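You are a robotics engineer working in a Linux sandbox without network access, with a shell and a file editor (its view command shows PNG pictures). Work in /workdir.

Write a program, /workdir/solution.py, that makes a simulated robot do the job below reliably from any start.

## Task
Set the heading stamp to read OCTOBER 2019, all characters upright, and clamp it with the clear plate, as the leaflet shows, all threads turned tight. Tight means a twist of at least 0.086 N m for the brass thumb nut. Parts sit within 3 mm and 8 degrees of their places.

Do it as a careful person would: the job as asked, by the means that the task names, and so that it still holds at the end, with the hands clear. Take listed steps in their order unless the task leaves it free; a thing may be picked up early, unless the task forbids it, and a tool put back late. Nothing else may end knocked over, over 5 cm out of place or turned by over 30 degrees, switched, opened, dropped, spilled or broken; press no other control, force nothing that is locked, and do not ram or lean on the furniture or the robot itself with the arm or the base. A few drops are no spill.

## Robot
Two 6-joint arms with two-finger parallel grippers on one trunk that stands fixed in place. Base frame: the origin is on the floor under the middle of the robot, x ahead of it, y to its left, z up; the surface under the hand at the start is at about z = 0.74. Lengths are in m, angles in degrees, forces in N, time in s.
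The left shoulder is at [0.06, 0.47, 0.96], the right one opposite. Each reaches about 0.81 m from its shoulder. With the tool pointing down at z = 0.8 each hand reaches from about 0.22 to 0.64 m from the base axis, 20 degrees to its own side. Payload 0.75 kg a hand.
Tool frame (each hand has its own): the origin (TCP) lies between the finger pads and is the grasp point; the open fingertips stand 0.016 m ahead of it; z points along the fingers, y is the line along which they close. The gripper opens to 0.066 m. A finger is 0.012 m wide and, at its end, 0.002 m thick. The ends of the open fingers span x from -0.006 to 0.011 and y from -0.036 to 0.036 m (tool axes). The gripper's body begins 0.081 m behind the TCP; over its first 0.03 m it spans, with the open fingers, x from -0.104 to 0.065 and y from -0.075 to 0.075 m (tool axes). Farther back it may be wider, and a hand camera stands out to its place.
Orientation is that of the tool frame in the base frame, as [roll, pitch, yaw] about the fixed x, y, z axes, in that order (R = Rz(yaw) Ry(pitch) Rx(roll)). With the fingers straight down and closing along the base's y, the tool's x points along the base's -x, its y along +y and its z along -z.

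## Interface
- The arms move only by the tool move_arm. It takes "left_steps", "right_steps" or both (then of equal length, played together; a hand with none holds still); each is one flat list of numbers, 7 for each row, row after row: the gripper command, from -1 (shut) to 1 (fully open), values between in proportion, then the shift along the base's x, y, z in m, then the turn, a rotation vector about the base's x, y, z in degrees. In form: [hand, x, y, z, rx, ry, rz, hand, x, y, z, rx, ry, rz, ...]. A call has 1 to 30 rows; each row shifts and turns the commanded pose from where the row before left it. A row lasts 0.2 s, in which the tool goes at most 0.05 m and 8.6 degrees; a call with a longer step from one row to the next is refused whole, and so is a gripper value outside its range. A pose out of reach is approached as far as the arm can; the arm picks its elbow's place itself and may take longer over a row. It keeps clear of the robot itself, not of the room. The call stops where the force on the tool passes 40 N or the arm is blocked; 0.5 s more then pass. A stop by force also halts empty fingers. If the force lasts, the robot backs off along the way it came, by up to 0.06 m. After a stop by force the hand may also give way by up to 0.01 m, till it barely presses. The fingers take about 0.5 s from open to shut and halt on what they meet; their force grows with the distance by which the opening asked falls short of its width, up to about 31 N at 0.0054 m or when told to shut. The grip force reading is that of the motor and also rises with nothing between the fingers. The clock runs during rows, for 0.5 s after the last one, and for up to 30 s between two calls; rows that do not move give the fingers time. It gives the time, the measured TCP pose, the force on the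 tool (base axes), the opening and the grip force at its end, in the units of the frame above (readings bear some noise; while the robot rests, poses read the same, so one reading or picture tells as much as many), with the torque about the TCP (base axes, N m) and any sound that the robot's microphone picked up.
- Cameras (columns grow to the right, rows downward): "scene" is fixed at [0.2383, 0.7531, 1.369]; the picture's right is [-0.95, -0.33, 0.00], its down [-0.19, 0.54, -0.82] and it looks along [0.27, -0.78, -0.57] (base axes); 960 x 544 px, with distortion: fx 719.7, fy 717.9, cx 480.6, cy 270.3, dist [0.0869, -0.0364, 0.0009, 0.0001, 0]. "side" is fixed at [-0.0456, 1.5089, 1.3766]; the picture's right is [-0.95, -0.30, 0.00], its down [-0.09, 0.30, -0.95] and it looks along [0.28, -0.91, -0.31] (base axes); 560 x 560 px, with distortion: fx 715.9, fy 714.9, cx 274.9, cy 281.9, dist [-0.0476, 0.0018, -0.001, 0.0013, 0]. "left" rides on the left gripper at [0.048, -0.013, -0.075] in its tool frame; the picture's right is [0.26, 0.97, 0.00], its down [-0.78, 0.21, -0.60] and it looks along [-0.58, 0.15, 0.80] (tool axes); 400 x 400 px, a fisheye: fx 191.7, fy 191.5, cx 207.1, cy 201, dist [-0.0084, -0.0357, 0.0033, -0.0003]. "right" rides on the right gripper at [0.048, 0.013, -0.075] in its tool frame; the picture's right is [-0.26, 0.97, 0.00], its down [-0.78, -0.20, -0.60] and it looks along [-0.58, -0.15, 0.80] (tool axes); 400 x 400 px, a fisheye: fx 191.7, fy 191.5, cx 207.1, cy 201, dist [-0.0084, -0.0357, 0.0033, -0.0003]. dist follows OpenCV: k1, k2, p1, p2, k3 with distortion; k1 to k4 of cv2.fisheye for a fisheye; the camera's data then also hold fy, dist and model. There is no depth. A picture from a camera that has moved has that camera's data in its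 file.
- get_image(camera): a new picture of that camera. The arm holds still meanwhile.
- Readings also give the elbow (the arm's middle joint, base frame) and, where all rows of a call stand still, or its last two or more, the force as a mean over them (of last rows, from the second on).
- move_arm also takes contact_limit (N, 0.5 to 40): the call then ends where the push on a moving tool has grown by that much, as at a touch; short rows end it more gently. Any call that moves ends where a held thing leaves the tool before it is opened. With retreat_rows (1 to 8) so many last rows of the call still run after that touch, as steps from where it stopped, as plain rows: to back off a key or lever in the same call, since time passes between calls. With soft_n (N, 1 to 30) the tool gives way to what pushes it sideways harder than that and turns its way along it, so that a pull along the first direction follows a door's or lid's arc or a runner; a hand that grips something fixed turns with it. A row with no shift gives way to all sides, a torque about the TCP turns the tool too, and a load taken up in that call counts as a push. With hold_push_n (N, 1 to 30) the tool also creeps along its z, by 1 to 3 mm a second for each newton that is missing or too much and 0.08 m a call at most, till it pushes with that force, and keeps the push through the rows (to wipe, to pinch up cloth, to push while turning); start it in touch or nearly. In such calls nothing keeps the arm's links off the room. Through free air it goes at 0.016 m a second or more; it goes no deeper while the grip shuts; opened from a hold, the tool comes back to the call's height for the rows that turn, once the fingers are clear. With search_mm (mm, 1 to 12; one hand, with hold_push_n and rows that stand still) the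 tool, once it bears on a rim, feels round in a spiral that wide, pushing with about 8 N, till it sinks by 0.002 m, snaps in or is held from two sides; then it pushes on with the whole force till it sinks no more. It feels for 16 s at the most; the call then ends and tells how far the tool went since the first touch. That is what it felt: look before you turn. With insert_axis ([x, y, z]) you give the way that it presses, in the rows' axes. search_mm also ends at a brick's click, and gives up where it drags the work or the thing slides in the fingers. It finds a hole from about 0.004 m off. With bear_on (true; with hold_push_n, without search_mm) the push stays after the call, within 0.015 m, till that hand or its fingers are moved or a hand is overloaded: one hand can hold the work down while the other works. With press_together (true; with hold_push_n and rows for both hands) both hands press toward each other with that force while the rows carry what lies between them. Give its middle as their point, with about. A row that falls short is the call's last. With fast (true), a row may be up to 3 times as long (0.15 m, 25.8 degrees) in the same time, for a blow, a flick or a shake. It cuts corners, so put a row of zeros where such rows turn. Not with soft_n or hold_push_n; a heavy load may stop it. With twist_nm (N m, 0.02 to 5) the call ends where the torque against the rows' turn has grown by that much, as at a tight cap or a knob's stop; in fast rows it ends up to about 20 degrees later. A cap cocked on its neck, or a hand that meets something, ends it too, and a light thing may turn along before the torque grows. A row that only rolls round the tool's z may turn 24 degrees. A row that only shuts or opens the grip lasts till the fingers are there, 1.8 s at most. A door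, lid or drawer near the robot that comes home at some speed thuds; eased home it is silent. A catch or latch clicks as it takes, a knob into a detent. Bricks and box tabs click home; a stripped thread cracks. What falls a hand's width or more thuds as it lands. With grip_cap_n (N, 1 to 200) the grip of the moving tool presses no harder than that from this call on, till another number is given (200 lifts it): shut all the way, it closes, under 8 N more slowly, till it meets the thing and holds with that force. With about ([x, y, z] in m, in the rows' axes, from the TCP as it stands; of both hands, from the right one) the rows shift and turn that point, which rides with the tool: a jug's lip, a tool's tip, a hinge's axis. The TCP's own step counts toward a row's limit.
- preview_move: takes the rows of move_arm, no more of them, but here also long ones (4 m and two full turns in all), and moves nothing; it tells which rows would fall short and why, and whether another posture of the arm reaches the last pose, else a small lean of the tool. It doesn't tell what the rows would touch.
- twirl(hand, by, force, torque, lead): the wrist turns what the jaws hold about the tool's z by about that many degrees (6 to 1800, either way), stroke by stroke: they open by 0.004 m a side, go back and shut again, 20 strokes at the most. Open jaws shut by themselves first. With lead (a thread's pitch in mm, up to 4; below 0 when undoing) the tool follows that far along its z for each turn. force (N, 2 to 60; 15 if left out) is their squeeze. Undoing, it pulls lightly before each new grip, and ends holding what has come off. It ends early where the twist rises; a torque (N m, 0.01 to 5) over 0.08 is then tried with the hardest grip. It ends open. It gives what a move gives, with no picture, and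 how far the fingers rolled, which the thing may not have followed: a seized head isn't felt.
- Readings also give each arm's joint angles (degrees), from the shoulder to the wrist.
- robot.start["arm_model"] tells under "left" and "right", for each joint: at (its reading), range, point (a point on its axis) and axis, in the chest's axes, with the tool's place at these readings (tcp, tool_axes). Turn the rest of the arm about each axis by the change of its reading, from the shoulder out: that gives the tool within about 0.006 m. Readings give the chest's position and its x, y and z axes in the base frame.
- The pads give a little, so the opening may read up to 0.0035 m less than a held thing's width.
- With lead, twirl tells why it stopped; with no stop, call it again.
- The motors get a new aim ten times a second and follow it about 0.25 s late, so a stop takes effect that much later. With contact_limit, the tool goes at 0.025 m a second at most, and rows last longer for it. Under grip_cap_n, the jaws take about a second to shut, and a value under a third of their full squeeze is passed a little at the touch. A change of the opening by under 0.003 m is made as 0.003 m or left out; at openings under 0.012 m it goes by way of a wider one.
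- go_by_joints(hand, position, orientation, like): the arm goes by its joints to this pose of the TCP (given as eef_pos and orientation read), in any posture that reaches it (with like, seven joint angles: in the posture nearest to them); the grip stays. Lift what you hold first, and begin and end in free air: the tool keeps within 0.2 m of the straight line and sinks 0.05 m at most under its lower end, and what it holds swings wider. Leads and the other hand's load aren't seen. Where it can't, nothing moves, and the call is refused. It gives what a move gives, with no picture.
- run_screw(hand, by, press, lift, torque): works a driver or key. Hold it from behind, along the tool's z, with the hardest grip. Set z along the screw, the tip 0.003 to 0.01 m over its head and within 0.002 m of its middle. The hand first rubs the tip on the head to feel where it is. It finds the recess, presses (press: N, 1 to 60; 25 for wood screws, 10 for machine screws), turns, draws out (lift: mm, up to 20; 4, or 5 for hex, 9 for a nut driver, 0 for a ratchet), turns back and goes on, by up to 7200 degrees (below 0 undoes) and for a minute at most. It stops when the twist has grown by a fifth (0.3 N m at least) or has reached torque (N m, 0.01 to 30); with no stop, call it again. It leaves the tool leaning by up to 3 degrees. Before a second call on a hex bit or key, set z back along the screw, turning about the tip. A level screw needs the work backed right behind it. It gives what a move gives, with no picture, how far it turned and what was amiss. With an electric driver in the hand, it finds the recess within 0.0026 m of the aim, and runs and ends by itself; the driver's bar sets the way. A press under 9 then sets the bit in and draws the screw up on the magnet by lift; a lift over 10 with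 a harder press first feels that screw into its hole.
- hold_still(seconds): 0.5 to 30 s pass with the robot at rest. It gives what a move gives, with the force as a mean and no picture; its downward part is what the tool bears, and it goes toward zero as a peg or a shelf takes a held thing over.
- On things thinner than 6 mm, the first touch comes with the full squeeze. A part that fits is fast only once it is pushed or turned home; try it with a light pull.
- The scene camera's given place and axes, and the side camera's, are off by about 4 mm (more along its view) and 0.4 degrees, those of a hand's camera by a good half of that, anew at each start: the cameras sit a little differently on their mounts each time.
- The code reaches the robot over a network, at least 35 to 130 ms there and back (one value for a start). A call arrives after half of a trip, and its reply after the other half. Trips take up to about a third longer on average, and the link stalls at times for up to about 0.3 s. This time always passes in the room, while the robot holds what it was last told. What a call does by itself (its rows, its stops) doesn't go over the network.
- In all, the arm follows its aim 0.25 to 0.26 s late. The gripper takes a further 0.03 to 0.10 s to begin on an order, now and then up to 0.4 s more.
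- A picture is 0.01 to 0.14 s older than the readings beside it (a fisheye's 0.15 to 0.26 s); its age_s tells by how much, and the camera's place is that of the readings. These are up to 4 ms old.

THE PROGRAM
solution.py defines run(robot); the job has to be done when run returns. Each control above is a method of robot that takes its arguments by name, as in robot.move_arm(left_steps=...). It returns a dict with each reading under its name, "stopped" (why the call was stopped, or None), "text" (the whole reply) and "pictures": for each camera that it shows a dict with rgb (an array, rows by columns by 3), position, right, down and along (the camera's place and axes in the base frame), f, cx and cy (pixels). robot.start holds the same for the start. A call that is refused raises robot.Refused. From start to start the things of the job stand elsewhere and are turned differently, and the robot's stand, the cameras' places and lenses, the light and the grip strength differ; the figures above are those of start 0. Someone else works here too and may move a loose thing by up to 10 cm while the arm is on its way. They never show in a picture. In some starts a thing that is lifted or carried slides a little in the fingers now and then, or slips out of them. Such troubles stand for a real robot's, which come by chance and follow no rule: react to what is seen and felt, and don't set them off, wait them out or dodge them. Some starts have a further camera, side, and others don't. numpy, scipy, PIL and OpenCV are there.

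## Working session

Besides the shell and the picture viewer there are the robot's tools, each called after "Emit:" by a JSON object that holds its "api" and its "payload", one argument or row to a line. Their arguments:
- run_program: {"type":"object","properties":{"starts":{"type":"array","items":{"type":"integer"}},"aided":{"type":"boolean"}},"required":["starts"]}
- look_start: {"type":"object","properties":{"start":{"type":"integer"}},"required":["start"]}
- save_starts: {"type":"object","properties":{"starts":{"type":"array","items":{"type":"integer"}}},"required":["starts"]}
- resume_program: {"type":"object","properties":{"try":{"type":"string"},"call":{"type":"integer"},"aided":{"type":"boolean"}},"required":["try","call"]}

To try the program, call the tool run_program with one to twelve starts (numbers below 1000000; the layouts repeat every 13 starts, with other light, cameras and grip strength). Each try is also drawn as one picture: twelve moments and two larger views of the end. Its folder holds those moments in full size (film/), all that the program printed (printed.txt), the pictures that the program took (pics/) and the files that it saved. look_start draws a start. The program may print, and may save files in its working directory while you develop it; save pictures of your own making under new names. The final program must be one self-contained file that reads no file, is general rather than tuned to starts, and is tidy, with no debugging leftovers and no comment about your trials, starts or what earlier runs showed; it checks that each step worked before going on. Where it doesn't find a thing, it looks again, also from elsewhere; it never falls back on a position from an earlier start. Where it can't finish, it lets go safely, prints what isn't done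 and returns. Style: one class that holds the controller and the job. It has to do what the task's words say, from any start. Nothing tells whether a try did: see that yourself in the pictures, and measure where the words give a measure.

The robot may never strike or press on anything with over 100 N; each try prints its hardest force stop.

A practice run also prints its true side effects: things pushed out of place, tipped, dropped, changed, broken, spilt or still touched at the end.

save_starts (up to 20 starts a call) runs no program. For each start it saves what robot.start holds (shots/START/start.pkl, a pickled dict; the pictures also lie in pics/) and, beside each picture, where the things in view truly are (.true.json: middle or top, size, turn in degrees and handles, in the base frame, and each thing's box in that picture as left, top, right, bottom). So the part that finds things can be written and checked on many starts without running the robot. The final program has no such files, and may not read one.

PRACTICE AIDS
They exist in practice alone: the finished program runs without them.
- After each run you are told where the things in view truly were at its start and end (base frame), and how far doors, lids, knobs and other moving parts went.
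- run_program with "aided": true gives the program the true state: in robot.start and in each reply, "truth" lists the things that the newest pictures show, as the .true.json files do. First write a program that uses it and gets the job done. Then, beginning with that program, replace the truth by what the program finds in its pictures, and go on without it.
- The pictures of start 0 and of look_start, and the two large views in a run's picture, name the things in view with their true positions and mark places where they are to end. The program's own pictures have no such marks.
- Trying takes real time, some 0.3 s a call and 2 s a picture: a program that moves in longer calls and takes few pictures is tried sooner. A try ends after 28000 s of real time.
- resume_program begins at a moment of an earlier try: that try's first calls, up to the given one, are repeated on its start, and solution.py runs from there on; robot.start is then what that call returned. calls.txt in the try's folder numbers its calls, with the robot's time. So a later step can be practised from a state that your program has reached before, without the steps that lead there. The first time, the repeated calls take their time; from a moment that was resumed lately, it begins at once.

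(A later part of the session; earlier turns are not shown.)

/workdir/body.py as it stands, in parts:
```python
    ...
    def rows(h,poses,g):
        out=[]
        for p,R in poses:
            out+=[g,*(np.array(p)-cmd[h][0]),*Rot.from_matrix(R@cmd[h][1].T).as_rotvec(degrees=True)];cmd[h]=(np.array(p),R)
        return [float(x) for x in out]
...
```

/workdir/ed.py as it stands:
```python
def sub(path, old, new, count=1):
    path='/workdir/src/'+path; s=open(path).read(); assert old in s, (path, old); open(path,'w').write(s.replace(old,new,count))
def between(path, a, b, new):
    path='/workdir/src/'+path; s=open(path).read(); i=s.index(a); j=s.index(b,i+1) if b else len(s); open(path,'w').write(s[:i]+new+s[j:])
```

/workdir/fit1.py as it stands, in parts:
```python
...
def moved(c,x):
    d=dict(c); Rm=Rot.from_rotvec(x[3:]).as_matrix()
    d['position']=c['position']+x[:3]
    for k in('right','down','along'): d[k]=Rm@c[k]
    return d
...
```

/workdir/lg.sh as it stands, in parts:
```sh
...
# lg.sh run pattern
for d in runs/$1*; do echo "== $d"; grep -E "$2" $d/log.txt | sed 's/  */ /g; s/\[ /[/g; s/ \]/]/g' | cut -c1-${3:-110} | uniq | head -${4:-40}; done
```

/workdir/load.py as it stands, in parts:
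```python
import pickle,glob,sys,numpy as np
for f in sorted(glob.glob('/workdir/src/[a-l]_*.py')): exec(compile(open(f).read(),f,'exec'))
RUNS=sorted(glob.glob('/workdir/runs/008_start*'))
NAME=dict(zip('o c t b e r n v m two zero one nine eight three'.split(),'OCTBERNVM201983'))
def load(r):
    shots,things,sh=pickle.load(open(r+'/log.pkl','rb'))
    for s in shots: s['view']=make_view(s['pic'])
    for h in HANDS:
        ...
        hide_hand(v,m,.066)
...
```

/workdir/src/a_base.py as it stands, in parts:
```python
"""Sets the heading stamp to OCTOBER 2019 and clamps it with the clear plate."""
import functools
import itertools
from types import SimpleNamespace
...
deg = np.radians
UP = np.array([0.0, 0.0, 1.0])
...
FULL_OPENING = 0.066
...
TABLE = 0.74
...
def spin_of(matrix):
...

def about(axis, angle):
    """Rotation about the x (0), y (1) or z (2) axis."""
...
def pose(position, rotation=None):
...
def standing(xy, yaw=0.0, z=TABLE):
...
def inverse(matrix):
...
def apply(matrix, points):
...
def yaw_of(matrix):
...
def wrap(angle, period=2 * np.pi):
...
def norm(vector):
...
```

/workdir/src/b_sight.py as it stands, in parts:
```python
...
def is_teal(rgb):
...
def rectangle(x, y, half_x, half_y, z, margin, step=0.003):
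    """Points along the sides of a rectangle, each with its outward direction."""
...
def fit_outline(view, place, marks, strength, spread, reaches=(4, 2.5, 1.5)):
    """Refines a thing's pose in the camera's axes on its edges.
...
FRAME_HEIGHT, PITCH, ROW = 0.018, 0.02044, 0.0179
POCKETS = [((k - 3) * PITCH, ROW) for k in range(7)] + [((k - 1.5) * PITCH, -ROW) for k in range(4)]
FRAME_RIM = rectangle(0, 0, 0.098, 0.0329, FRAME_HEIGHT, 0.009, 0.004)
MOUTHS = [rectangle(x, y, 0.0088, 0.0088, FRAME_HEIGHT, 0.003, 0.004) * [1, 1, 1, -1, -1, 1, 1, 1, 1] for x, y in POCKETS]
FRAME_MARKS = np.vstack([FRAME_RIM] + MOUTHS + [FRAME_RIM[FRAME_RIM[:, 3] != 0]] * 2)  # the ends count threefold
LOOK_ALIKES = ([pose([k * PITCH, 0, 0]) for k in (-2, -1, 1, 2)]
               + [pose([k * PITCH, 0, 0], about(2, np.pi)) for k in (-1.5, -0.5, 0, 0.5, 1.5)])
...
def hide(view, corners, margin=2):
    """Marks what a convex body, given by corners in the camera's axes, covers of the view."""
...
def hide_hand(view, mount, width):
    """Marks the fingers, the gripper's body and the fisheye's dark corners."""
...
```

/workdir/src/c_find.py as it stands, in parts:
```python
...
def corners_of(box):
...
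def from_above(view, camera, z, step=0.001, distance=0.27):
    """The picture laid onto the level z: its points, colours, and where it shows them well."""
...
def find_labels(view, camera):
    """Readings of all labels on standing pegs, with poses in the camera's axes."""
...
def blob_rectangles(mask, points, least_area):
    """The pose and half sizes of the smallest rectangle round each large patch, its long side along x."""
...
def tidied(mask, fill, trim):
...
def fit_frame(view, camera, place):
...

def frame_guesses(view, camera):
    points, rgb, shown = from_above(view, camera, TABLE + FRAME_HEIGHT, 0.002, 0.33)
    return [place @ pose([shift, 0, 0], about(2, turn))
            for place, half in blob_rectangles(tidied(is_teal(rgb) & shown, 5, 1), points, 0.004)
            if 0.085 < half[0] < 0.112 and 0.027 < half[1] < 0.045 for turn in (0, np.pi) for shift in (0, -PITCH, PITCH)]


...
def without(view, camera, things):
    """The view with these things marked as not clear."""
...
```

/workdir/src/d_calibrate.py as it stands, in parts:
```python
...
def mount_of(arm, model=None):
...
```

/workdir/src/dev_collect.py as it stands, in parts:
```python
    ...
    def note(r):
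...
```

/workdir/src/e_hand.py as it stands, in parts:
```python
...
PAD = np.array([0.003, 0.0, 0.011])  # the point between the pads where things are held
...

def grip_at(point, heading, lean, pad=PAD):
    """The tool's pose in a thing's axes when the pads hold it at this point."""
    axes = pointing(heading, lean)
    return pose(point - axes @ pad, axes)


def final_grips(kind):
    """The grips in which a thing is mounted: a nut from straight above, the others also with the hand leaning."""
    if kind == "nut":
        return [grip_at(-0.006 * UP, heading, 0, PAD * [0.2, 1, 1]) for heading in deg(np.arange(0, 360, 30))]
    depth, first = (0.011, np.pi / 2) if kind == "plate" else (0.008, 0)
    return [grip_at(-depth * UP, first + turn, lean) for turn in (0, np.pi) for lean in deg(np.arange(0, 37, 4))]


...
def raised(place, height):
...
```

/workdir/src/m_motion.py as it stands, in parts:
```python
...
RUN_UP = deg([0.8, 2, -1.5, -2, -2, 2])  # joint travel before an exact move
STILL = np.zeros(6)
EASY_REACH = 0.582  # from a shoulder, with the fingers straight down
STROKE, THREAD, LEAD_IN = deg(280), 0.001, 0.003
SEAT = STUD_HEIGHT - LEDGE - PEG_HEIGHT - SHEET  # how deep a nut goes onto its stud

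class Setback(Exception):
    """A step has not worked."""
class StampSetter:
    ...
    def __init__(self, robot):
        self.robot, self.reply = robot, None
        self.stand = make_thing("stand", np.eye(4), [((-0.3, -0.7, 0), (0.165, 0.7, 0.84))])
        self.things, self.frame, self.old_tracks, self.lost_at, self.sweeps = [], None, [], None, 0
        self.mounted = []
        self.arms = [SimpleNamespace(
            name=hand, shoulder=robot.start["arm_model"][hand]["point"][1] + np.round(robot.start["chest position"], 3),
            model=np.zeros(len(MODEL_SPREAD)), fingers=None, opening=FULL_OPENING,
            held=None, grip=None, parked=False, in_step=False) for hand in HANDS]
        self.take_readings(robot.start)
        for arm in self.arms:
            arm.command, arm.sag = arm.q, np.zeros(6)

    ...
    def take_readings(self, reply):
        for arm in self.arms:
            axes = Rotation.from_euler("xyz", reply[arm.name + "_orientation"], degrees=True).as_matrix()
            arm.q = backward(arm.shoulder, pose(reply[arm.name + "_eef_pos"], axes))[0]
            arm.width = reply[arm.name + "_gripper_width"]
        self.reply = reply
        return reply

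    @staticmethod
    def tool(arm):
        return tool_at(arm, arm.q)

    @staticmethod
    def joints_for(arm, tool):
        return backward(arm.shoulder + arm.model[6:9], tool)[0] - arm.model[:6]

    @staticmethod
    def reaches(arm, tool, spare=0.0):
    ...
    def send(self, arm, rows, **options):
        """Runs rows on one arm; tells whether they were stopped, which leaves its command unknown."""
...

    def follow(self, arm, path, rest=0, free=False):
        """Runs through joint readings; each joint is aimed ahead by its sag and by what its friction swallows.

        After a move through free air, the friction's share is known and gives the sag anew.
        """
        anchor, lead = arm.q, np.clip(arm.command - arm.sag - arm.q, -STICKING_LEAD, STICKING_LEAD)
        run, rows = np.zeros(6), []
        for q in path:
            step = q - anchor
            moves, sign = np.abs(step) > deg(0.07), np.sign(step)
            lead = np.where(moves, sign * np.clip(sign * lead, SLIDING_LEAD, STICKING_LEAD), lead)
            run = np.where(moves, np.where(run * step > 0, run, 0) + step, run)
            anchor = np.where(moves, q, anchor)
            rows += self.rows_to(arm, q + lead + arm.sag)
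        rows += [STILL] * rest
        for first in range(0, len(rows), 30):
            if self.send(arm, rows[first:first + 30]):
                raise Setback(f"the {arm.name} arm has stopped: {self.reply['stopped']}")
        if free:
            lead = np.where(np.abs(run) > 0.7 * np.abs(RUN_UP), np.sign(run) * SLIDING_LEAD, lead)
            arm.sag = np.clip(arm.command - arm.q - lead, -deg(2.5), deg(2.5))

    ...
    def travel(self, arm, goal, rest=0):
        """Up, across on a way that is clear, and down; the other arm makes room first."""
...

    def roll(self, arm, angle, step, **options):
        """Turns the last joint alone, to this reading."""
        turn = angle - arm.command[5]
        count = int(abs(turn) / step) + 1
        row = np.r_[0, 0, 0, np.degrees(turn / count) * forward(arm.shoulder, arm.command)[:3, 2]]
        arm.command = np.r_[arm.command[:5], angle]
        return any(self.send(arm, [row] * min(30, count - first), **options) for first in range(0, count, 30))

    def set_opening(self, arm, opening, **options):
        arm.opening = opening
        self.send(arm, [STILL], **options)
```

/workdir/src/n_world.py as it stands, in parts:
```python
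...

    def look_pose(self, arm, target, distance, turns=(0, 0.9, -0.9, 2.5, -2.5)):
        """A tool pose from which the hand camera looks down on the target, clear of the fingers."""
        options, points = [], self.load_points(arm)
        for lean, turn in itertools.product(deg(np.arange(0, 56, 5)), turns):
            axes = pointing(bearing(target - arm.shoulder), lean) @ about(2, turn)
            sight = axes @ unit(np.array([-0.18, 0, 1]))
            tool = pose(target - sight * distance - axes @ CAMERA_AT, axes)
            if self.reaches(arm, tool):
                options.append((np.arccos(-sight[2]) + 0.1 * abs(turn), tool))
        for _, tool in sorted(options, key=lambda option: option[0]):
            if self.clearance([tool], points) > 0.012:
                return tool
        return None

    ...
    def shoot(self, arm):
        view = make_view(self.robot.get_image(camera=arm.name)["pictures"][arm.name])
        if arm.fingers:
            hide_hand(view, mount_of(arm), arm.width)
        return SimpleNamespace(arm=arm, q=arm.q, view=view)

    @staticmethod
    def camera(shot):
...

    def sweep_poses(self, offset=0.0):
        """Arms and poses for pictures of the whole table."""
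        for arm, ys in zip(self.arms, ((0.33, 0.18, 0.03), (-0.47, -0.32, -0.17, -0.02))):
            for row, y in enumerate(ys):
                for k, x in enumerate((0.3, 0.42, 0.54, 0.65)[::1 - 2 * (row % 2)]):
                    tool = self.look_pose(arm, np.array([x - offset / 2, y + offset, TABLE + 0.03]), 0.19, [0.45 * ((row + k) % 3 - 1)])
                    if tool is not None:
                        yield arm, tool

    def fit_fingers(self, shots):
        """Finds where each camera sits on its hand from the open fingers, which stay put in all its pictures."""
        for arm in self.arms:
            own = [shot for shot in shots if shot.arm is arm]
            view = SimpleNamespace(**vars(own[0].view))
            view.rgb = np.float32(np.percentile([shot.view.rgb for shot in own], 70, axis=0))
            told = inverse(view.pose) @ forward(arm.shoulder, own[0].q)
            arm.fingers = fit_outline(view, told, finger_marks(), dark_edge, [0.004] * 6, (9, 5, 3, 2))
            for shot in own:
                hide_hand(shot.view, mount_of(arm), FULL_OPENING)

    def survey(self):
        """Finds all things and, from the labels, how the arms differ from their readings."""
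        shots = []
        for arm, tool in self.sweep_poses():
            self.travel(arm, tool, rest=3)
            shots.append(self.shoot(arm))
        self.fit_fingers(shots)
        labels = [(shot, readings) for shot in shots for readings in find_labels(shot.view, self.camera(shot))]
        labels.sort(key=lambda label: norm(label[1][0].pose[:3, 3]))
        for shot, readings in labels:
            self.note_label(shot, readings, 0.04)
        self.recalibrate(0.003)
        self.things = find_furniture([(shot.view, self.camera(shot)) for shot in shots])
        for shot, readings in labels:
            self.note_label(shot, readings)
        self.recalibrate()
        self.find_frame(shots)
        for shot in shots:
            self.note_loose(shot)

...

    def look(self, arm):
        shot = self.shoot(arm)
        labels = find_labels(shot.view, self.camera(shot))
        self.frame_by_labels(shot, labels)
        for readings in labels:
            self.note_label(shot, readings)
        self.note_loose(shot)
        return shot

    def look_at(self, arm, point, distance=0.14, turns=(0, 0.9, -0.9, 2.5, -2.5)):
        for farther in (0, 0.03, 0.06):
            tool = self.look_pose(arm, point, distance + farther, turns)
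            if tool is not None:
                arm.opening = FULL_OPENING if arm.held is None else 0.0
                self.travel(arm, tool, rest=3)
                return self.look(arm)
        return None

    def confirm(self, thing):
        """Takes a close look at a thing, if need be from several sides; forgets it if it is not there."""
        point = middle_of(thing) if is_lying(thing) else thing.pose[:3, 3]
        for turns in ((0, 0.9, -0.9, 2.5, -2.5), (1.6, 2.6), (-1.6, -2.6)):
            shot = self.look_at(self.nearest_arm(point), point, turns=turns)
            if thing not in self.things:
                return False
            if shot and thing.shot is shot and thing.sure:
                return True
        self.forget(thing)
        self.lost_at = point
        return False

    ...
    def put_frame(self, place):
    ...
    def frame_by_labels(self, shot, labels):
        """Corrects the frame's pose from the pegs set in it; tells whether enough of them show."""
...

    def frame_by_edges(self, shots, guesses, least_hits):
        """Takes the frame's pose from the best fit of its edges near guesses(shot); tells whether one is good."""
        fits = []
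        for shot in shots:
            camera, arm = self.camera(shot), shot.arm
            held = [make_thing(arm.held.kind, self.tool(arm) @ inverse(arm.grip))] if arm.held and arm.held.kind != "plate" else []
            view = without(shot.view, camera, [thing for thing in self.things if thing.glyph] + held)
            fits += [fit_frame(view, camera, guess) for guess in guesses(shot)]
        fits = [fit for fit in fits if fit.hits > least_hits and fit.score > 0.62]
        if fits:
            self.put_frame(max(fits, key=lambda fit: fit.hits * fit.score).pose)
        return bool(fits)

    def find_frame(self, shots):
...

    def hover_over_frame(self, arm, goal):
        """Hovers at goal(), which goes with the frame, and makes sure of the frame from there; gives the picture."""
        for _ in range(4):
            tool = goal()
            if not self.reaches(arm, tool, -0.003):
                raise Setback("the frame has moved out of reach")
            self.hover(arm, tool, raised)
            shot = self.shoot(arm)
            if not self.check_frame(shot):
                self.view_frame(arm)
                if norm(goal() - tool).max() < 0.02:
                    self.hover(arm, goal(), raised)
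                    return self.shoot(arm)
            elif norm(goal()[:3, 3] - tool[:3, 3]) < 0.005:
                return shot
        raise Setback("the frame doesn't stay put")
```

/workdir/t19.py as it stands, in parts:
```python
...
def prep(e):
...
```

```bash
cd /workdir && cat > t22.py <<'P'
from multiprocessing import Pool
from t19 import *
def job(r):
    L=pickle.load(open(r+'/log.pkl','rb')); out=[]
    for e in L:
        F=[P for k,g,P,b in e['things'] if k=='frame']
        if not F or e['held']!='peg' or norm(e['tool'][:2,3]-F[0][:2,3])>.1 or e['tool'][2,3]>.83: continue
        w,cam=prep(e); f=fit_frame(w,cam,F[0])
        if f.score<.45: continue
        g=fit_outline(w,inverse(cam)@f.pose,FRAME_MARKS,teal_edge,[.01,.01,.01,.02,.02,.1],(3,2,1.5))
        G=cam@g.pose
        P=e['tool']@inverse(e['grip']); c=apply(P,[0,0,-.0165])
        t=min(e['truth'],key=lambda t:norm(np.array(t['centre'])-c)); T=[t for t in e['truth'] if 'frame' in t['name']]
        if not T: continue
        T=standing(T[0]['centre'],deg(T[0]['yaw']))
        if abs(wrap(yaw_of(T)-yaw_of(G)))>2: T=T@pose([0,0,0],about(2,np.pi))
        true=apply(inverse(T),t['centre']); a=apply(inverse(f.pose),c)-true; b=apply(inverse(G),c)-true
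        out.append((e['call'],e['hand'][0],f.score,g.score,a*1e3,b*1e3,np.degrees(spin_of(inverse(f.pose)[:3,:3]@G[:3,:3])),t['tilt']))
    return r,out
if __name__=='__main__':
    for r,o in Pool(2).map(job,sorted(glob.glob('runs/028*'))):
        print(r)
        for x in o: print('  %d%s %.2f %.2f'%x[:4],x[4].round(1),x[5].round(1),x[6].round(1),x[7])
P
python3 t22.py
```

```text
runs/028_start0
  93r 0.60 0.63 [-0.3 -0.8  0.2] [-0.  -1.3 -0.3] [-0.5 -0.2 -0.1] 1
  98r 0.50 0.48 [ 9.6 -1.   0.1] [ 9.5 -1.4 -0.9] [-0.3 -0.1  0.2] 0
  103r 0.49 0.50 [ 9.9 -0.2 -0.1] [10.  -0.5 -0.9] [-0.4 -0.2  0.3] 0
  110r 0.50 0.51 [11.3 -0.3 -2.6] [11.6 -0.7 -3.4] [-0.5 -0.3  0.3] 5
  115r 0.45 0.47 [10.9 -0.3 -2.1] [10.9 -0.5 -3.2] [-0.3 -0.1  0.3] 5
  122r 0.54 0.48 [11.9 -0.8 -5. ] [11.8 -1.1 -5.9] [-0.3  0.1  0.2] 14
  127r 0.51 0.50 [11.3 -0.7 -4.7] [11.  -0.9 -5.8] [-0.1  0.4  0. ] 13
  139r 0.49 0.49 [12.2 -0.5 -6.8] [12.4 -0.9 -7.6] [-0.4 -0.2  0.2] 25
runs/028_start1
  88r 0.81 0.84 [ 0.5 -0.7  0.3] [ 0.2 -0.9 -0.5] [-0.2  0.5 -0. ] 1
  104r 0.85 0.84 [ 0.4 -1.1 -0.6] [ 0.1 -1.1 -0.6] [ 0.   0.3 -0. ] 1
  121r 0.63 0.63 [-1.2 -0.4 -0.2] [-1.6 -0.2 -0.7] [ 0.2  0.4 -0.1] 1
  126r 0.61 0.63 [-0.8 -0.7 -1.1] [-1.1 -0.8 -1.2] [-0.1  0.4 -0.1] 0
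  139r 0.60 0.61 [ 0.2 -0.3 -0.6] [-0.6 -0.3 -0.4] [ 0.1  0.5 -0.1] 1
  144r 0.53 0.56 [-0.4 -0.8  1.5] [-0.7 -0.6  1.6] [ 0.2  0.2 -0.1] 0
  158r 0.72 0.74 [ 0.4 -0.1  1.1] [ 0.  -0.2  1.5] [-0.2  0.1 -0. ] 1
  184r 0.68 0.69 [-0.4 -0.4 -0.3] [-0.8 -0.5  0.6] [-0.3  0.1 -0.1] 1
  215r 0.80 0.85 [ 0.3  0.3 -1. ] [ 0.1  0.2 -0.2] [-0.2  0.1 -0. ] 1
  236r 0.86 0.90 [-0.2 -0.8  1.3] [-0.3 -0.6  1.9] [ 0.2  0.2 -0. ] 0
  251r 0.86 0.85 [ 0.  -0.7  0.1] [-0.3 -0.6 -0. ] [ 0.2  0.3 -0. ] 0
  266r 0.68 0.79 [ 0.8 -0.3  0.7] [-0.1 -0.   1.3] [0.3 0.6 0.2] 0
  315r 0.52 0.52 [ 0.3 -0.7  2.5] [ 0.3 -0.7  2.5] [-0. -0. -0.] 0
runs/028_start3
  94r 0.60 0.59 [ 1.4 -1.3  0.8] [ 0.9 -1.3  1. ] [-0.1  0.4  0.1] 2
  99r 0.60 0.57 [ 1.9 -1.1  0.9] [ 1.6 -0.9  1. ] [0.2 0.3 0.1] 2
  106r 0.63 0.55 [ 0.7 -0.4 -1.6] [ 0.2 -0.4 -1.5] [0.1 0.6 0.1] 0
  113r 0.56 0.54 [-0.1 -0.1 -2.5] [-0.4 -0.2 -2.7] [-0.1  0.4  0. ] 1
  118r 0.54 0.53 [ 0.6 -0.6 -2.5] [ 0.1 -0.9 -2.5] [-0.2  0.5  0. ] 1
  145r 0.56 0.55 [ 0.8 -0.7  0.4] [ 0.5 -0.5  0.7] [0.3 0.6 0.2] 2
  150r 0.56 0.54 [ 1.1 -0.1  1.1] [ 0.6 -0.2  1.6] [-0.1  0.5  0.1] 2
  177r 0.54 0.56 [-0.5 -0.1  0.5] [-0.9 -0.1  0.7] [0.  0.6 0.1] 2
  182r 0.59 0.57 [ 0.5 -0.2  0.9] [ 0.3 -0.1  1.3] [0.1 0.5 0.1] 1
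  197r 0.55 0.67 [ 1.3 -0.3  1. ] [-0.3 -0.8  2. ] [-0.5  0.9 -0. ] 1
  202r 0.59 0.65 [1.4 0.7 1.3] [0.  0.4 1.9] [-0.3  0.9 -0.1] 1
  232r 0.59 0.62 [0.8 0.4 0.6] [0.2 0.5 1.5] [0.1 0.4 0.1] 1
  237r 0.55 0.65 [0.8 0.5 1.1] [0.1 0.5 2.4] [-0.1  0.4  0.2] 0
  244r 0.58 0.64 [-0.3  0.5 -2.2] [-0.8  0.8 -1.2] [0.2 0.3 0.2] 1
  249r 0.59 0.65 [-0.4  0.2 -2. ] [-1.   0.2 -0.9] [-0.2  0.4  0.1] 0
  276r 0.52 0.54 [-0.3  0.3  0.6] [-0.3  0.2  0.9] [-0.2  0.1 -0. ] 1
  301r 0.63 0.66 [-1.1  0.  -0.2] [-1.2  0.   0.6] [-0.1  0.2  0. ] 2
  314r 0.63 0.69 [-0.1  0.4  0.5] [-0.6  0.5  0.8] [0.  0.5 0. ] 0
  329r 0.72 0.75 [ 0.1  0.5 -2.2] [-1.8  0.5 -1.4] [-0.1  1.1 -0. ] 1
  344r 0.71 0.73 [ 0.3  0.4 -2.9] [-0.3  0.5 -2.1] [0.1 0.4 0.1] 1
  359r 0.82 0.82 [ 0.4  0.6 -3. ] [ 0.2  0.7 -2.5] [0.  0.2 0.1] 0
runs/028_start4
  103r 0.83 0.85 [-1.7 -0.1  1.8] [-1.7 -0.   2.8] [-0.  -0.2  0.1] 2
  128r 0.92 0.93 [-1.3  0.3  1.2] [-1.5  0.2  2. ] [-0.2  0.  -0. ] 1
  155r 0.87 0.88 [-1.1  0.3  0.6] [-1.1  0.3  1.7] [-0.1 -0.   0. ] 1
  170r 0.72 0.81 [-1.3  0.3  2.7] [-0.9 -0.1  4.3] [-0.5 -0.1  0.1] 1
runs/028_start5
  103r 0.54 0.56 [-0.2  0.4 -0.5] [-0.5 -0.1 -1.5] [-0.4  0.1 -0.1] 0
  108r 0.52 0.57 [-0.1  0.3 -0.5] [-0.2 -0.8 -1.1] [-0.9  0.4 -0.2] 0
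  139r 0.81 0.79 [-0.2  0.4 -0.5] [-0.4  0.5 -1.3] [ 0.2  0.2 -0. ] 1
  152r 0.58 0.65 [-0.8 -0.5 -0.1] [-1.2 -0.9 -1.5] [-0.3  0.2 -0.1] 1
  157r 0.60 0.60 [-0.7 -0.4  0.3] [-1.  -0.8 -0.8] [-0.4  0.1 -0.1] 1
  170r 0.51 0.54 [ 0.4 -0.4 -0.1] [-0.7 -0.9 -1.7] [-0.4  0.5 -0.2] 1
  175r 0.58 0.61 [ 0.9 -0.7  0.1] [-0.1 -1.4 -0.6] [-0.7  0.3 -0.1] 1
  202r 0.77 0.77 [ 0.1 -0.4  0.2] [ 0.8 -0.7 -0.4] [-0.2 -0.4  0.2] 0
  232r 0.76 0.76 [ 0.6  0.1 -0.1] [ 1.1 -0.4 -0.2] [-0.5 -0.4  0.2] 0
  258r 0.72 0.74 [ 0.6 -0.4 -0.2] [ 0.5 -0.9 -0.3] [-0.5  0.1 -0. ] 0
  271r 0.83 0.83 [-1.   0.7  0.9] [-1.2  0.6  0. ] [ 0.1  0.1 -0. ] 0
  295r 0.63 0.74 [-0.5 -0.6 -0.3] [-1.2 -0.8 -1. ] [-0.2  0.2 -0. ] 1
  310r 0.54 0.55 [-1.4  0.2  0.9] [-1.4  0.2  0.9] [-0. -0.  0.] 1
  323r 0.85 0.85 [-0.1 -0.5  0.8] [ 0.1 -0.2  0.5] [ 0.4 -0.1 -0.1] 0
runs/028_start7
  128r 0.52 0.57 [0.6 0.1 0.1] [ 1.3 -0.7  0.2] [-0.9 -0.4 -0.1] 1
  133r 0.54 0.59 [0.9 0.1 0.2] [ 1.2 -0.6  0.2] [-0.9 -0.3 -0.1] 1
  148r 0.56 0.56 [ 1.2  0.4 -0.5] [ 1.3 -0.1 -0.7] [-0.5 -0.1 -0. ] 1
  153r 0.60 0.58 [0.8 0.8 0.4] [1.1 0.2 0.3] [-0.7 -0.4 -0. ] 1
  182r 0.58 0.57 [-0.6  0.4  0.2] [-0.9  0.5 -0.9] [0.1 0.1 0. ] 1
  187r 0.51 0.56 [ 0.  -0.   2.5] [-0.6 -0.1  1.3] [-0.1  0.2  0. ] 1
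  202r 0.75 0.75 [-0.1  0.2 -0.2] [ 0.5 -0.1 -0.1] [-0.3 -0.4  0.1] 0
  217r 0.77 0.75 [ 0.6  0.4 -0.7] [ 1.2  0.2 -0.5] [-0.2 -0.4  0.2] 1
  242r 0.60 0.62 [ 1.3 -0.  -1. ] [ 1.4 -0.4 -0.6] [-0.5 -0.1  0.1] 0
  259r 0.74 0.73 [ 1.4 -0.2 -0.4] [ 1.7 -0.6  0.1] [-0.5 -0.2  0.1] 0
  272r 0.62 0.72 [-0.6  0.8 -0.6] [-0.4  0.7 -2.2] [-0.1 -0.5 -0. ] 1
  287r 0.58 0.63 [-0.2  0.6 -0.4] [-0.9  0.5 -1.1] [-0.   0.4 -0.1] 1
  301r 0.63 0.65 [-0.3  0.  -0.1] [ 0.2  0.  -0.5] [ 0.1 -0.3 -0.2] 1
  316r 0.71 0.81 [0.3 0.1 0.2] [ 0.5  0.2 -0.7] [-0.  -0.1  0. ] 0
```

```bash
cd /workdir && for s in 1 3 5 7; do echo == $s; grep -E "stroke|stray|nut |sits nut|SETB" runs/028_start$s/log.txt | sed 's/  */ /g' | cut -c1-120 | tail -n +1 | awk '/stray/{printf "%s ", $0; next}{print}' | tail -22; done; ls runs/028_start1; tail -5 runs/028_start1/calls.txt | cut -c1-300
```

```text
== 1
[380] stray [0.4 0.6 0.6] [382] stroke 1118 0.0175 -0.06 0.6 None None
[385] stray [-0.1 1.2 1.2] [387] stroke 1398 0.0175 -0.02 0.5 None None
[390] stray [-0.2 1.4 1.3] [392] stroke 1677 0.0178 -0.02 0.7 None None
[395] stray [-0.1 1.3 1.8] [397] stroke 1956 0.018 -0.06 0.6 None None
[400] stray [0.1 1.3 2.2] [402] stroke 2051 0.0175 -0.04 0.7 None None
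[408] took right nut None width 0.0176 lean 0 room 0.03
[417] nut peck [ 1.1 -0.4 -1.5] [-1.0, -1.6, 6.9]
[418] nut roll [ 0.2 1.2 -2.5] [-14.6, -10.3, 5.3] None
[421] stray [0.6 1.9 3.5] [424] sits nut [ 0.5 -0.2] 0.71 1.0 [[0.44, -0.61, -0.16], [0.38, -0.82, -0.19]]
[428] stroke 559 0.0176 0.01 0.4 None None
[431] stray [-0.5 0.5 -1.8] [433] stroke 839 0.0178 0.04 0.6 None None
[436] stray [-0.3 1.1 -1.1] [438] stroke 1118 0.0178 0.05 0.6 None None
[441] stray [-0.9 2.1 1.3] [443] stroke 1398 0.0175 0.02 0.3 None None
[446] stray [0.2 2.6 3.9] [449] sits nut [ 0.3 -0. ] 0.68 1.0 [[0.45, -0.55, -0.05], [0.39, -0.86, -0.24]]
[453] stroke 1677 0.0176 0.05 0.4 None None
[456] stray [1. 1.1 3.9] [459] sits nut [ 0.2 -0.2] 0.69 1.0 [[0.46, -0.56, -0.06], [0.39, -0.85, -0.21]]
[463] stroke 1957 0.018 -0.02 0.2 None None
[466] stray [0.5 1.9 2.1] [468] stroke 2051 0.0176 0.04 0.9 None None
[471] stray [1.4 1.1 3.1] [474] sits nut [ 0.2 -0.2] 0.7 1.0 [[0.46, -0.57, -0.09], [0.4, -0.84, -0.2]]
[478] stroke 2214 0.0175 -0.06 0.0 stopped in row 15 (right hand): the torque grew by the amount asked; the commanded po
[479] stray [169.7 9.4 0.9] [484] sits nut [-0.2 -0.5] 0.68 1.0 [[-0.05, -0.48, -0.43], [0.34, -1.0, -0.84]]
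[488] stroke 2273 0.0178 -0.14 0.0 stopped in row 20 (right hand): the torque grew by the amount asked; the commanded po
== 3
[443] stray [-0.5 2.7 2.5] [446] sits nut [ 0.9 -0.4] 0.69 1.0 [[0.42, -0.63, -0.13], [0.43, -0.87, -0.42]]
[450] stroke 1958 0.0174 0.02 -0.5 None None
[453] stray [-0.4 1. 3.1] [456] sits nut [1. 0.] 0.67 1.0 [[0.4, -0.61, -0.07], [0.43, -0.89, -0.41]]
[460] stroke 2052 0.0177 0.07 -0.0 None None
[466] took right nut None width 0.0174 lean 20 room 0.021
[474] SETBACK things have moved around the nut
[479] took right nut None width 0.018 lean 0 room 0.007
[483] nut peck [-0.7 -0.4 -2.8] [0.5, -0.2, 8.1]
[484] nut roll [ 0.7 -1. -3.6] [-3.4, -8.2, 3.7] None
[487] stray [-0.7 1.7 1.4] [489] stroke 559 0.0174 0.03 -0.1 None None
[492] stray [-0.4 2. 2. ] [494] stroke 840 0.0174 0.02 -0.1 None None
[497] stray [-1.4 1.4 1.8] [499] stroke 1119 0.0177 -0.04 0.1 None None
[502] stray [-0.8 2.7 2.2] [505] sits nut [-1.3 -0.4] 0.69 1.0 [[-0.04, -0.47, -0.36], [0.28, -0.8, -0.69]]
[509] stroke 1399 0.0183 -0.02 0.0 None None
[512] stray [-0.8 1.6 0.8] [514] stroke 1679 0.0174 0.17 0.4 None None
[517] stray [-0.4 1.2 0.9] [519] stroke 1960 0.0174 -0.03 0.3 None None
[522] stray [-0.6 1.3 0.9] [524] stroke 2051 0.018 -0.03 0.8 None None
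[527] stray [0. 1.1 1.9] [529] stroke 2281 0.0 0.04 0.0 stopped in row 20 (right hand): the held thing left the tool; the commanded pose is now t
[530] stray [-179.1 36.6 1.5] [536] sits nut [ 0.6 -0.4] 0.69 1.0 [[0.47, -0.65, -0.1], [0.44, -0.92, -0.46]]
[540] stroke 2331 0.018 0.06 0.6 None None
[543] stray [-1.5 2.1 2.4] [546] sits nut [ 0.7 -0. ] 0.65 0.99 [[0.46, -0.59, -0.12], [0.43, -0.93, -0.52]]
[550] stroke 2373 0.0 0.02 0.0 stopped in row 4 (right hand): the held thing left the tool; the commanded pose is now th
== 5
[351] nut roll [-1.2 -0.7 -3.9] [5.1, 4.6, 7.2] None
[354] stray [-1.5 0.7 -1.1] [356] stroke 559 0.0179 0.0 0.3 None None
[359] stray [-0.4 1.4 0.2] [361] stroke 839 0.0173 0.03 0.0 None None
[364] stray [-2.4 1.6 0.2] [367] sits nut [ 0.5 -0.3] 0.7 1.0 [[0.21, -0.58, -0.52], [0.33, -0.81, -0.62]]
[371] stroke 1119 0.0173 0.0 0.4 None None
[374] stray [-0.3 1.8 2. ] [376] stroke 1398 0.0175 0.01 0.3 None None
[379] stray [-0.7 1.2 1.9] [381] stroke 1461 0.0 -0.07 0.0 stopped in row 6 (right hand): the held thing left the tool; the commanded pose is now t
[389] took right nut None width 0.0179 lean 0 room 0.026
[393] nut peck [ 0.3 0.8 -2.8] [3.8, 1.0, 7.6]
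[394] nut roll [ 0.5 0.7 -3.4] [-8.3, -5.8, 4.3] None
[397] stray [-1. 0.5 -2.2] [399] stroke 560 0.0179 -0.04 0.0 None None
[402] stray [-1.9 0.9 -1.5] [404] stroke 839 0.0179 0.01 0.4 None None
[407] stray [-0.6 0.6 -0.3] [409] stroke 1119 0.0174 0.08 0.2 None None
[412] stray [0. 0.9 0. ] [414] stroke 1399 0.0175 -0.02 -0.1 None None
[417] stray [-0.2 1.2 0.3] [419] stroke 1678 0.0179 0.1 0.2 None None
[422] stray [0.2 1.4 0.7] [424] stroke 1958 0.0179 -0.03 0.0 None None
[427] stray [-0.9 1.7 0.9] [429] stroke 2052 0.0174 -0.02 -0.1 None None
[432] stray [0. 1.8 1.3] [434] stroke 2332 0.0178 0.0 -0.3 None None
[437] stray [-0.5 1.8 1. ] [439] stroke 2395 0.0173 -0.08 0.0 stopped in row 7 (right hand): the torque grew by the amount asked; the commanded pos
[440] stray [ 34.6 -166.7 -1.7] [445] sits nut [-0.2 -0.1] 0.69 1.0 [[0.19, -0.54, -0.4], [0.35, -0.82, -0.64]]
[449] stroke 1740 0.0173 0.13 1.4 None None
[452] stray [-0.4 1.4 0.5] [454] stroke 1825 0.0177 -0.11 0.0 stopped in row 8 (right hand): the torque grew by the amount asked; the commanded pos
== 7
[374] stray [-1.4 1.6 0.4] [376] stroke 839 0.0175 0.05 0.4 None None
[379] stray [-1.1 2.5 0.9] [382] sits nut [0.2 0.1] 0.66 1.0 [[0.18, -0.48, -0.48], [0.36, -0.8, -0.62]]
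[389] stroke 1119 0.0175 0.02 0.5 None None
[392] stray [0.4 3.7 1.4] [395] sits nut [0. 0.] 0.65 1.0 [[0.24, -0.5, -0.36], [0.37, -0.85, -0.67]]
[399] stroke 1398 0.0178 0.06 0.4 None None
[402] stray [-0.1 0.9 2.7] [404] stroke 1677 0.0175 0.06 0.5 None None
[407] stray [-0.4 0.6 2.2] [409] stroke 1956 0.0175 0.1 0.4 None None
[412] stray [-1.6 0.7 -0.1] [414] stroke 2052 0.0175 0.04 0.1 None None
[420] took right nut None width 0.0175 lean 0 room 0.03
[429] nut peck [ 0.4 0.1 -3.1] [4.6, 2.1, 7.6]
[430] nut roll [ 0. -0.3 -3.9] [-1.3, -0.5, 3.8] None
[433] stray [-0.7 0.8 -1.7] [435] stroke 559 0.0178 0.12 0.7 None None
[438] stray [-0.5 0.8 -0.6] [440] stroke 838 0.0182 -0.05 0.4 None None
[443] stray [ 0.4 0.9 -0.4] [445] stroke 1118 0.0175 0.01 0.5 None None
[448] stray [0.4 2. 0.6] [450] stroke 1296 0.0 -0.03 0.0 stopped in row 16 (right hand): the held thing left the tool; the commanded pose is now 
[451] stray [-5.2 4.8 1.4] [461] sits nut [1. 0.1] 0.72 1.0 [[0.38, -0.58, -0.27], [0.49, -0.86, -0.41]]
[465] stroke 1575 0.0182 0.0 0.6 None None
[468] stray [0.7 0.5 1.8] [470] stroke 1854 0.0175 0.08 0.4 None None
[473] stray [0.3 1.6 2.2] [475] stroke 2134 0.0175 0.03 0.4 None None
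[478] stray [0.1 0.4 2. ] [480] stroke 2303 0.0175 -0.24 0.0 stopped in row 17 (right hand): the torque grew by the amount asked; the commanded po
[481] stray [ 66.2 -156.1 1.1] [486] sits nut [0.2 0.1] 0.67 1.0 [[0.15, -0.46, -0.45], [0.37, -0.83, -0.68]]
[490] stroke 2085 0.0175 -0.15 0.0 stopped in row 4 (right hand): the torque grew by the amount asked; the commanded pos
calls.txt
film
film.png
log.pkl
log.txt
pics
printed.txt
snaps.pkl
solution.py
489 1082.0 s move_arm
490 1083.1 s move_arm
491 1083.8 s move_arm
492 1084.6 s go_by_joints
493 1087.8 s move_arm
```

```bash
cd /workdir && cp -r src /tmp/src_028 && python3 - <<'P'
from ed import *
sub('a_base.py','import functools\n','import collections\nimport functools\n')
sub('c_find.py','''def frame_guesses(view, camera):
    points, rgb, shown = from_above(view, camera, TABLE + FRAME_HEIGHT, 0.002, 0.33)
    return [place @ pose([shift, 0, 0], about(2, turn))
            for place, half in blob_rectangles(tidied(is_teal(rgb) & shown, 5, 1), points, 0.004)
            if 0.085 < half[0] < 0.112 and 0.027 < half[1] < 0.045 for turn in (0, np.pi) for shift in (0, -PITCH, PITCH)]
''','''def merit(fit):
    return fit.hits * fit.score


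def best_frame_fit(view, camera, guesses):
    """The frame's best fit near the guesses or, since its pockets repeat, near a pose that looks alike."""
    best = max((fit_frame(view, camera, guess) for guess in guesses), key=merit)
    for _ in range(2):
        rival = max((fit_frame(view, camera, best.pose @ other) for other in LOOK_ALIKES), key=merit)
        if merit(rival) < 1.25 * merit(best):
            break
        best = rival
    return best


def frame_guesses(view, camera):
    """Poses of the frame that suit the teal patches, which may show only a part of it."""
    points, rgb, shown = from_above(view, camera, TABLE + FRAME_HEIGHT, 0.002, 0.33)
    return [place @ pose([end * (half[0] - 0.099), 0, 0], about(2, turn))
            for place, half in blob_rectangles(tidied(is_teal(rgb) & shown, 5, 1), points, 0.004)
            if 0.06 < half[0] < 0.112 and 0.027 < half[1] < 0.045 for turn in (0, np.pi) for end in (-1, 0, 1)]
''')
sub('e_hand.py','''return [grip_at(-0.006 * UP, heading, 0, PAD * [0.2, 1, 1]) for heading''','''return [grip_at(-0.0055 * UP, heading, 0) for heading''')
sub('e_hand.py','''def grip_at(point, heading, lean, pad=PAD):''','''def grip_at(point, heading, lean):''')
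sub('e_hand.py','point - axes @ pad','point - axes @ PAD')
# motion
sub('m_motion.py','def follow(self, arm, path, rest=0, free=False):','def follow(self, arm, path, rest=0, free=False, **options):')
sub('m_motion.py','if self.send(arm, rows[first:first + 30]):','if self.send(arm, rows[first:first + 30], **options):')
between('m_motion.py','    def roll(','    def set_opening','')
sub('m_motion.py','''    def set_opening(self, arm, opening, **options):
        arm.opening = opening
        self.send(arm, [STILL], **options)''','''    def set_opening(self, arm, opening):
        arm.opening = opening
        self.send(arm, [STILL])''')
sub('m_motion.py','STROKE, THREAD, LEAD_IN = deg(280), 0.001, 0.003\n','STROKE, THREAD, LEAD_IN, TWIST = deg(300), 0.001, 0.003, 0.13\n')
sub('m_motion.py','''        self.mounted = []
''','''        self.mounted, self.proofread = [], False
''')
# world
sub('n_world.py','''            hide_hand(view, mount_of(arm), arm.width)
        return''','''            hide_hand(view, mount_of(arm), arm.width)
        if arm.held:
            hide(view, apply(inverse(arm.grip @ mount_of(arm)), corners_of(arm.held.boxes[0] + [[-0.0025], [0.0025]])), 1)
        return''')
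sub('n_world.py','        self.find_frame(shots)\n','        self.frame_by_edges(shots, anywhere=True)\n')
between('n_world.py','    def frame_by_edges(','    def hover_over_frame','''    def frame_by_edges(self, shots, anywhere=False):
        """Takes the frame's pose from the best fit of its edges; it takes a better fit to believe that it has moved."""
        fits = []
        for shot in shots:
            camera = self.camera(shot)
            guesses = ([self.frame.pose] if self.frame else []) + (frame_guesses(shot.view, camera) if anywhere else [])
            if guesses:
                fit = best_frame_fit(without(shot.view, camera, [peg for peg in self.things if peg.glyph]), camera, guesses)
                stayed = self.frame and norm(apply(fit.pose, POCKET_SPOTS) - apply(self.frame.pose, POCKET_SPOTS)).max() < 0.006
                if (fit.hits > 40 and fit.score > 0.45) if stayed else (fit.hits > 130 and fit.score > 0.64):
                    fits.append(fit)
        if fits:
            self.put_frame(max(fits, key=merit).pose)
        return bool(fits)

    def check_frame(self, shot, anywhere=False):
        """Corrects the frame's pose from a picture; tells whether it shows there."""
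        by_labels = self.frame_by_labels(shot, find_labels(shot.view, self.camera(shot)))
        if by_labels and self.mounted:
            return True
        return self.frame_by_edges([shot], anywhere and not by_labels) or by_labels

    def view_frame(self, arm):
        """Looks at the whole frame from above, if need be all over the table; gives the picture."""
        for distance, turns in ((0.17, (0, 0.9, -0.9)), (0.24, (1.6, -1.6)), (0.3, (0, 0.9, -0.9))):
            shot = self.shoot_at(arm, raised(self.frame.pose, 0.03)[:3, 3], distance, turns)
            if shot and self.check_frame(shot, anywhere=True):
                return shot
        if arm.held:
            raise Setback("the frame isn't where it was")
        return self.look_for_frame()

    def look_for_frame(self):
        for shot in self.sweep():
            if self.check_frame(shot, anywhere=True):
                return shot
        raise Setback("the frame can't be found")

''')
sub('n_world.py','''    def look(self, arm):
        shot = self.shoot(arm)
        labels''','''    def note(self, shot):
        """Brings what is known of the table up to date with a picture."""
        labels''')
between('n_world.py','    def look_at(','    def confirm','''    def look_at(self, arm, point, distance=0.14, turns=ANY_SIDE):
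        shot = self.shoot_at(arm, point, distance, turns)
        return shot and self.note(shot)

''')
sub('n_world.py','''    @staticmethod
    def camera(shot):''','''    def shoot_from(self, arm, tool):
        arm.opening = FULL_OPENING if arm.held is None else 0.0
        self.travel(arm, tool, rest=3)
        return self.shoot(arm)

    def shoot_at(self, arm, point, distance, turns):
        for farther in (0, 0.03, 0.06):
            tool = self.look_pose(arm, point, distance + farther, turns)
            if tool is not None:
                return self.shoot_from(arm, tool)
        return None

    @staticmethod
    def camera(shot):''')
sub('n_world.py','def look_pose(self, arm, target, distance, turns=(0, 0.9, -0.9, 2.5, -2.5)):','def look_pose(self, arm, target, distance, turns):')
between('n_world.py','    def sweep_poses(','    def fit_fingers','''    def sweep(self):
        """Takes pictures of the whole table, each time from other places."""
        offset, self.sweeps = (0, 0.05, -0.05)[self.sweeps % 3], self.sweeps + 1
        for arm, ys in zip(self.arms, ((0.33, 0.18, 0.03), (-0.47, -0.32, -0.17, -0.02))):
            for row, y in enumerate(ys):
                for k, x in enumerate((0.3, 0.42, 0.54, 0.65)[::1 - 2 * (row % 2)]):
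                    target = np.array([x - offset / 2, y + offset, TABLE + 0.03])
                    tool = self.look_pose(arm, target, 0.19, [0.45 * ((row + k) % 3 - 1)])
                    if tool is not None:
                        yield self.shoot_from(arm, tool)

''')
sub('n_world.py','''        shots = []
        for arm, tool in self.sweep_poses():
            self.travel(arm, tool, rest=3)
            shots.append(self.shoot(arm))
''','''        shots = list(self.sweep())
''')
sub('n_world.py','for turns in ((0, 0.9, -0.9, 2.5, -2.5), (1.6, 2.6)','for turns in (ANY_SIDE, (1.6, 2.6)')
sub('m_motion.py','STILL = np.zeros(6)\n','STILL = np.zeros(6)\nANY_SIDE = (0, 0.9, -0.9, 2.5, -2.5)  # turns of the wrist for a look\n')
sub('b_sight.py','FRAME_RIM = rectangle(','POCKET_SPOTS = np.c_[POCKETS, np.zeros(len(POCKETS))]\nFRAME_RIM = rectangle(')
P
grep -n "POCKETS" src/[a-p]_*.py; grep -n "self.look(" src/[a-p]_*.py
```

```text
src/b_sight.py:185:POCKETS = [((k - 3) * PITCH, ROW) for k in range(7)] + [((k - 1.5) * PITCH, -ROW) for k in range(4)]
src/b_sight.py:186:POCKET_SPOTS = np.c_[POCKETS, np.zeros(len(POCKETS))]
src/b_sight.py:188:MOUTHS = [rectangle(x, y, 0.0088, 0.0088, FRAME_HEIGHT, 0.003, 0.004) * [1, 1, 1, -1, -1, 1, 1, 1, 1] for x, y in POCKETS]
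src/n_world.py:180:        return self.frame.pose @ pose([*POCKETS[k], PEG_HEIGHT + LEDGE])
src/n_world.py:185:        gaps = norm(apply(inverse(self.frame.pose), thing.pose[:3, 3])[:2] - POCKETS)
src/n_world.py:209:        pairs = [(np.r_[POCKETS[k], 0], on_level(camera, label.pose[:3, 3], TABLE + LEDGE + PEG_HEIGHT), yaw_of(camera @ label.pose))
src/o_skills.py:83:        if not oblique and self.look(arm) is not thing.shot and not (thing in self.things and self.confirm(thing)):
src/o_skills.py:184:            self.look(arm)
src/o_skills.py:211:                if self.look(arm) is not peg.shot and peg in self.things:
```

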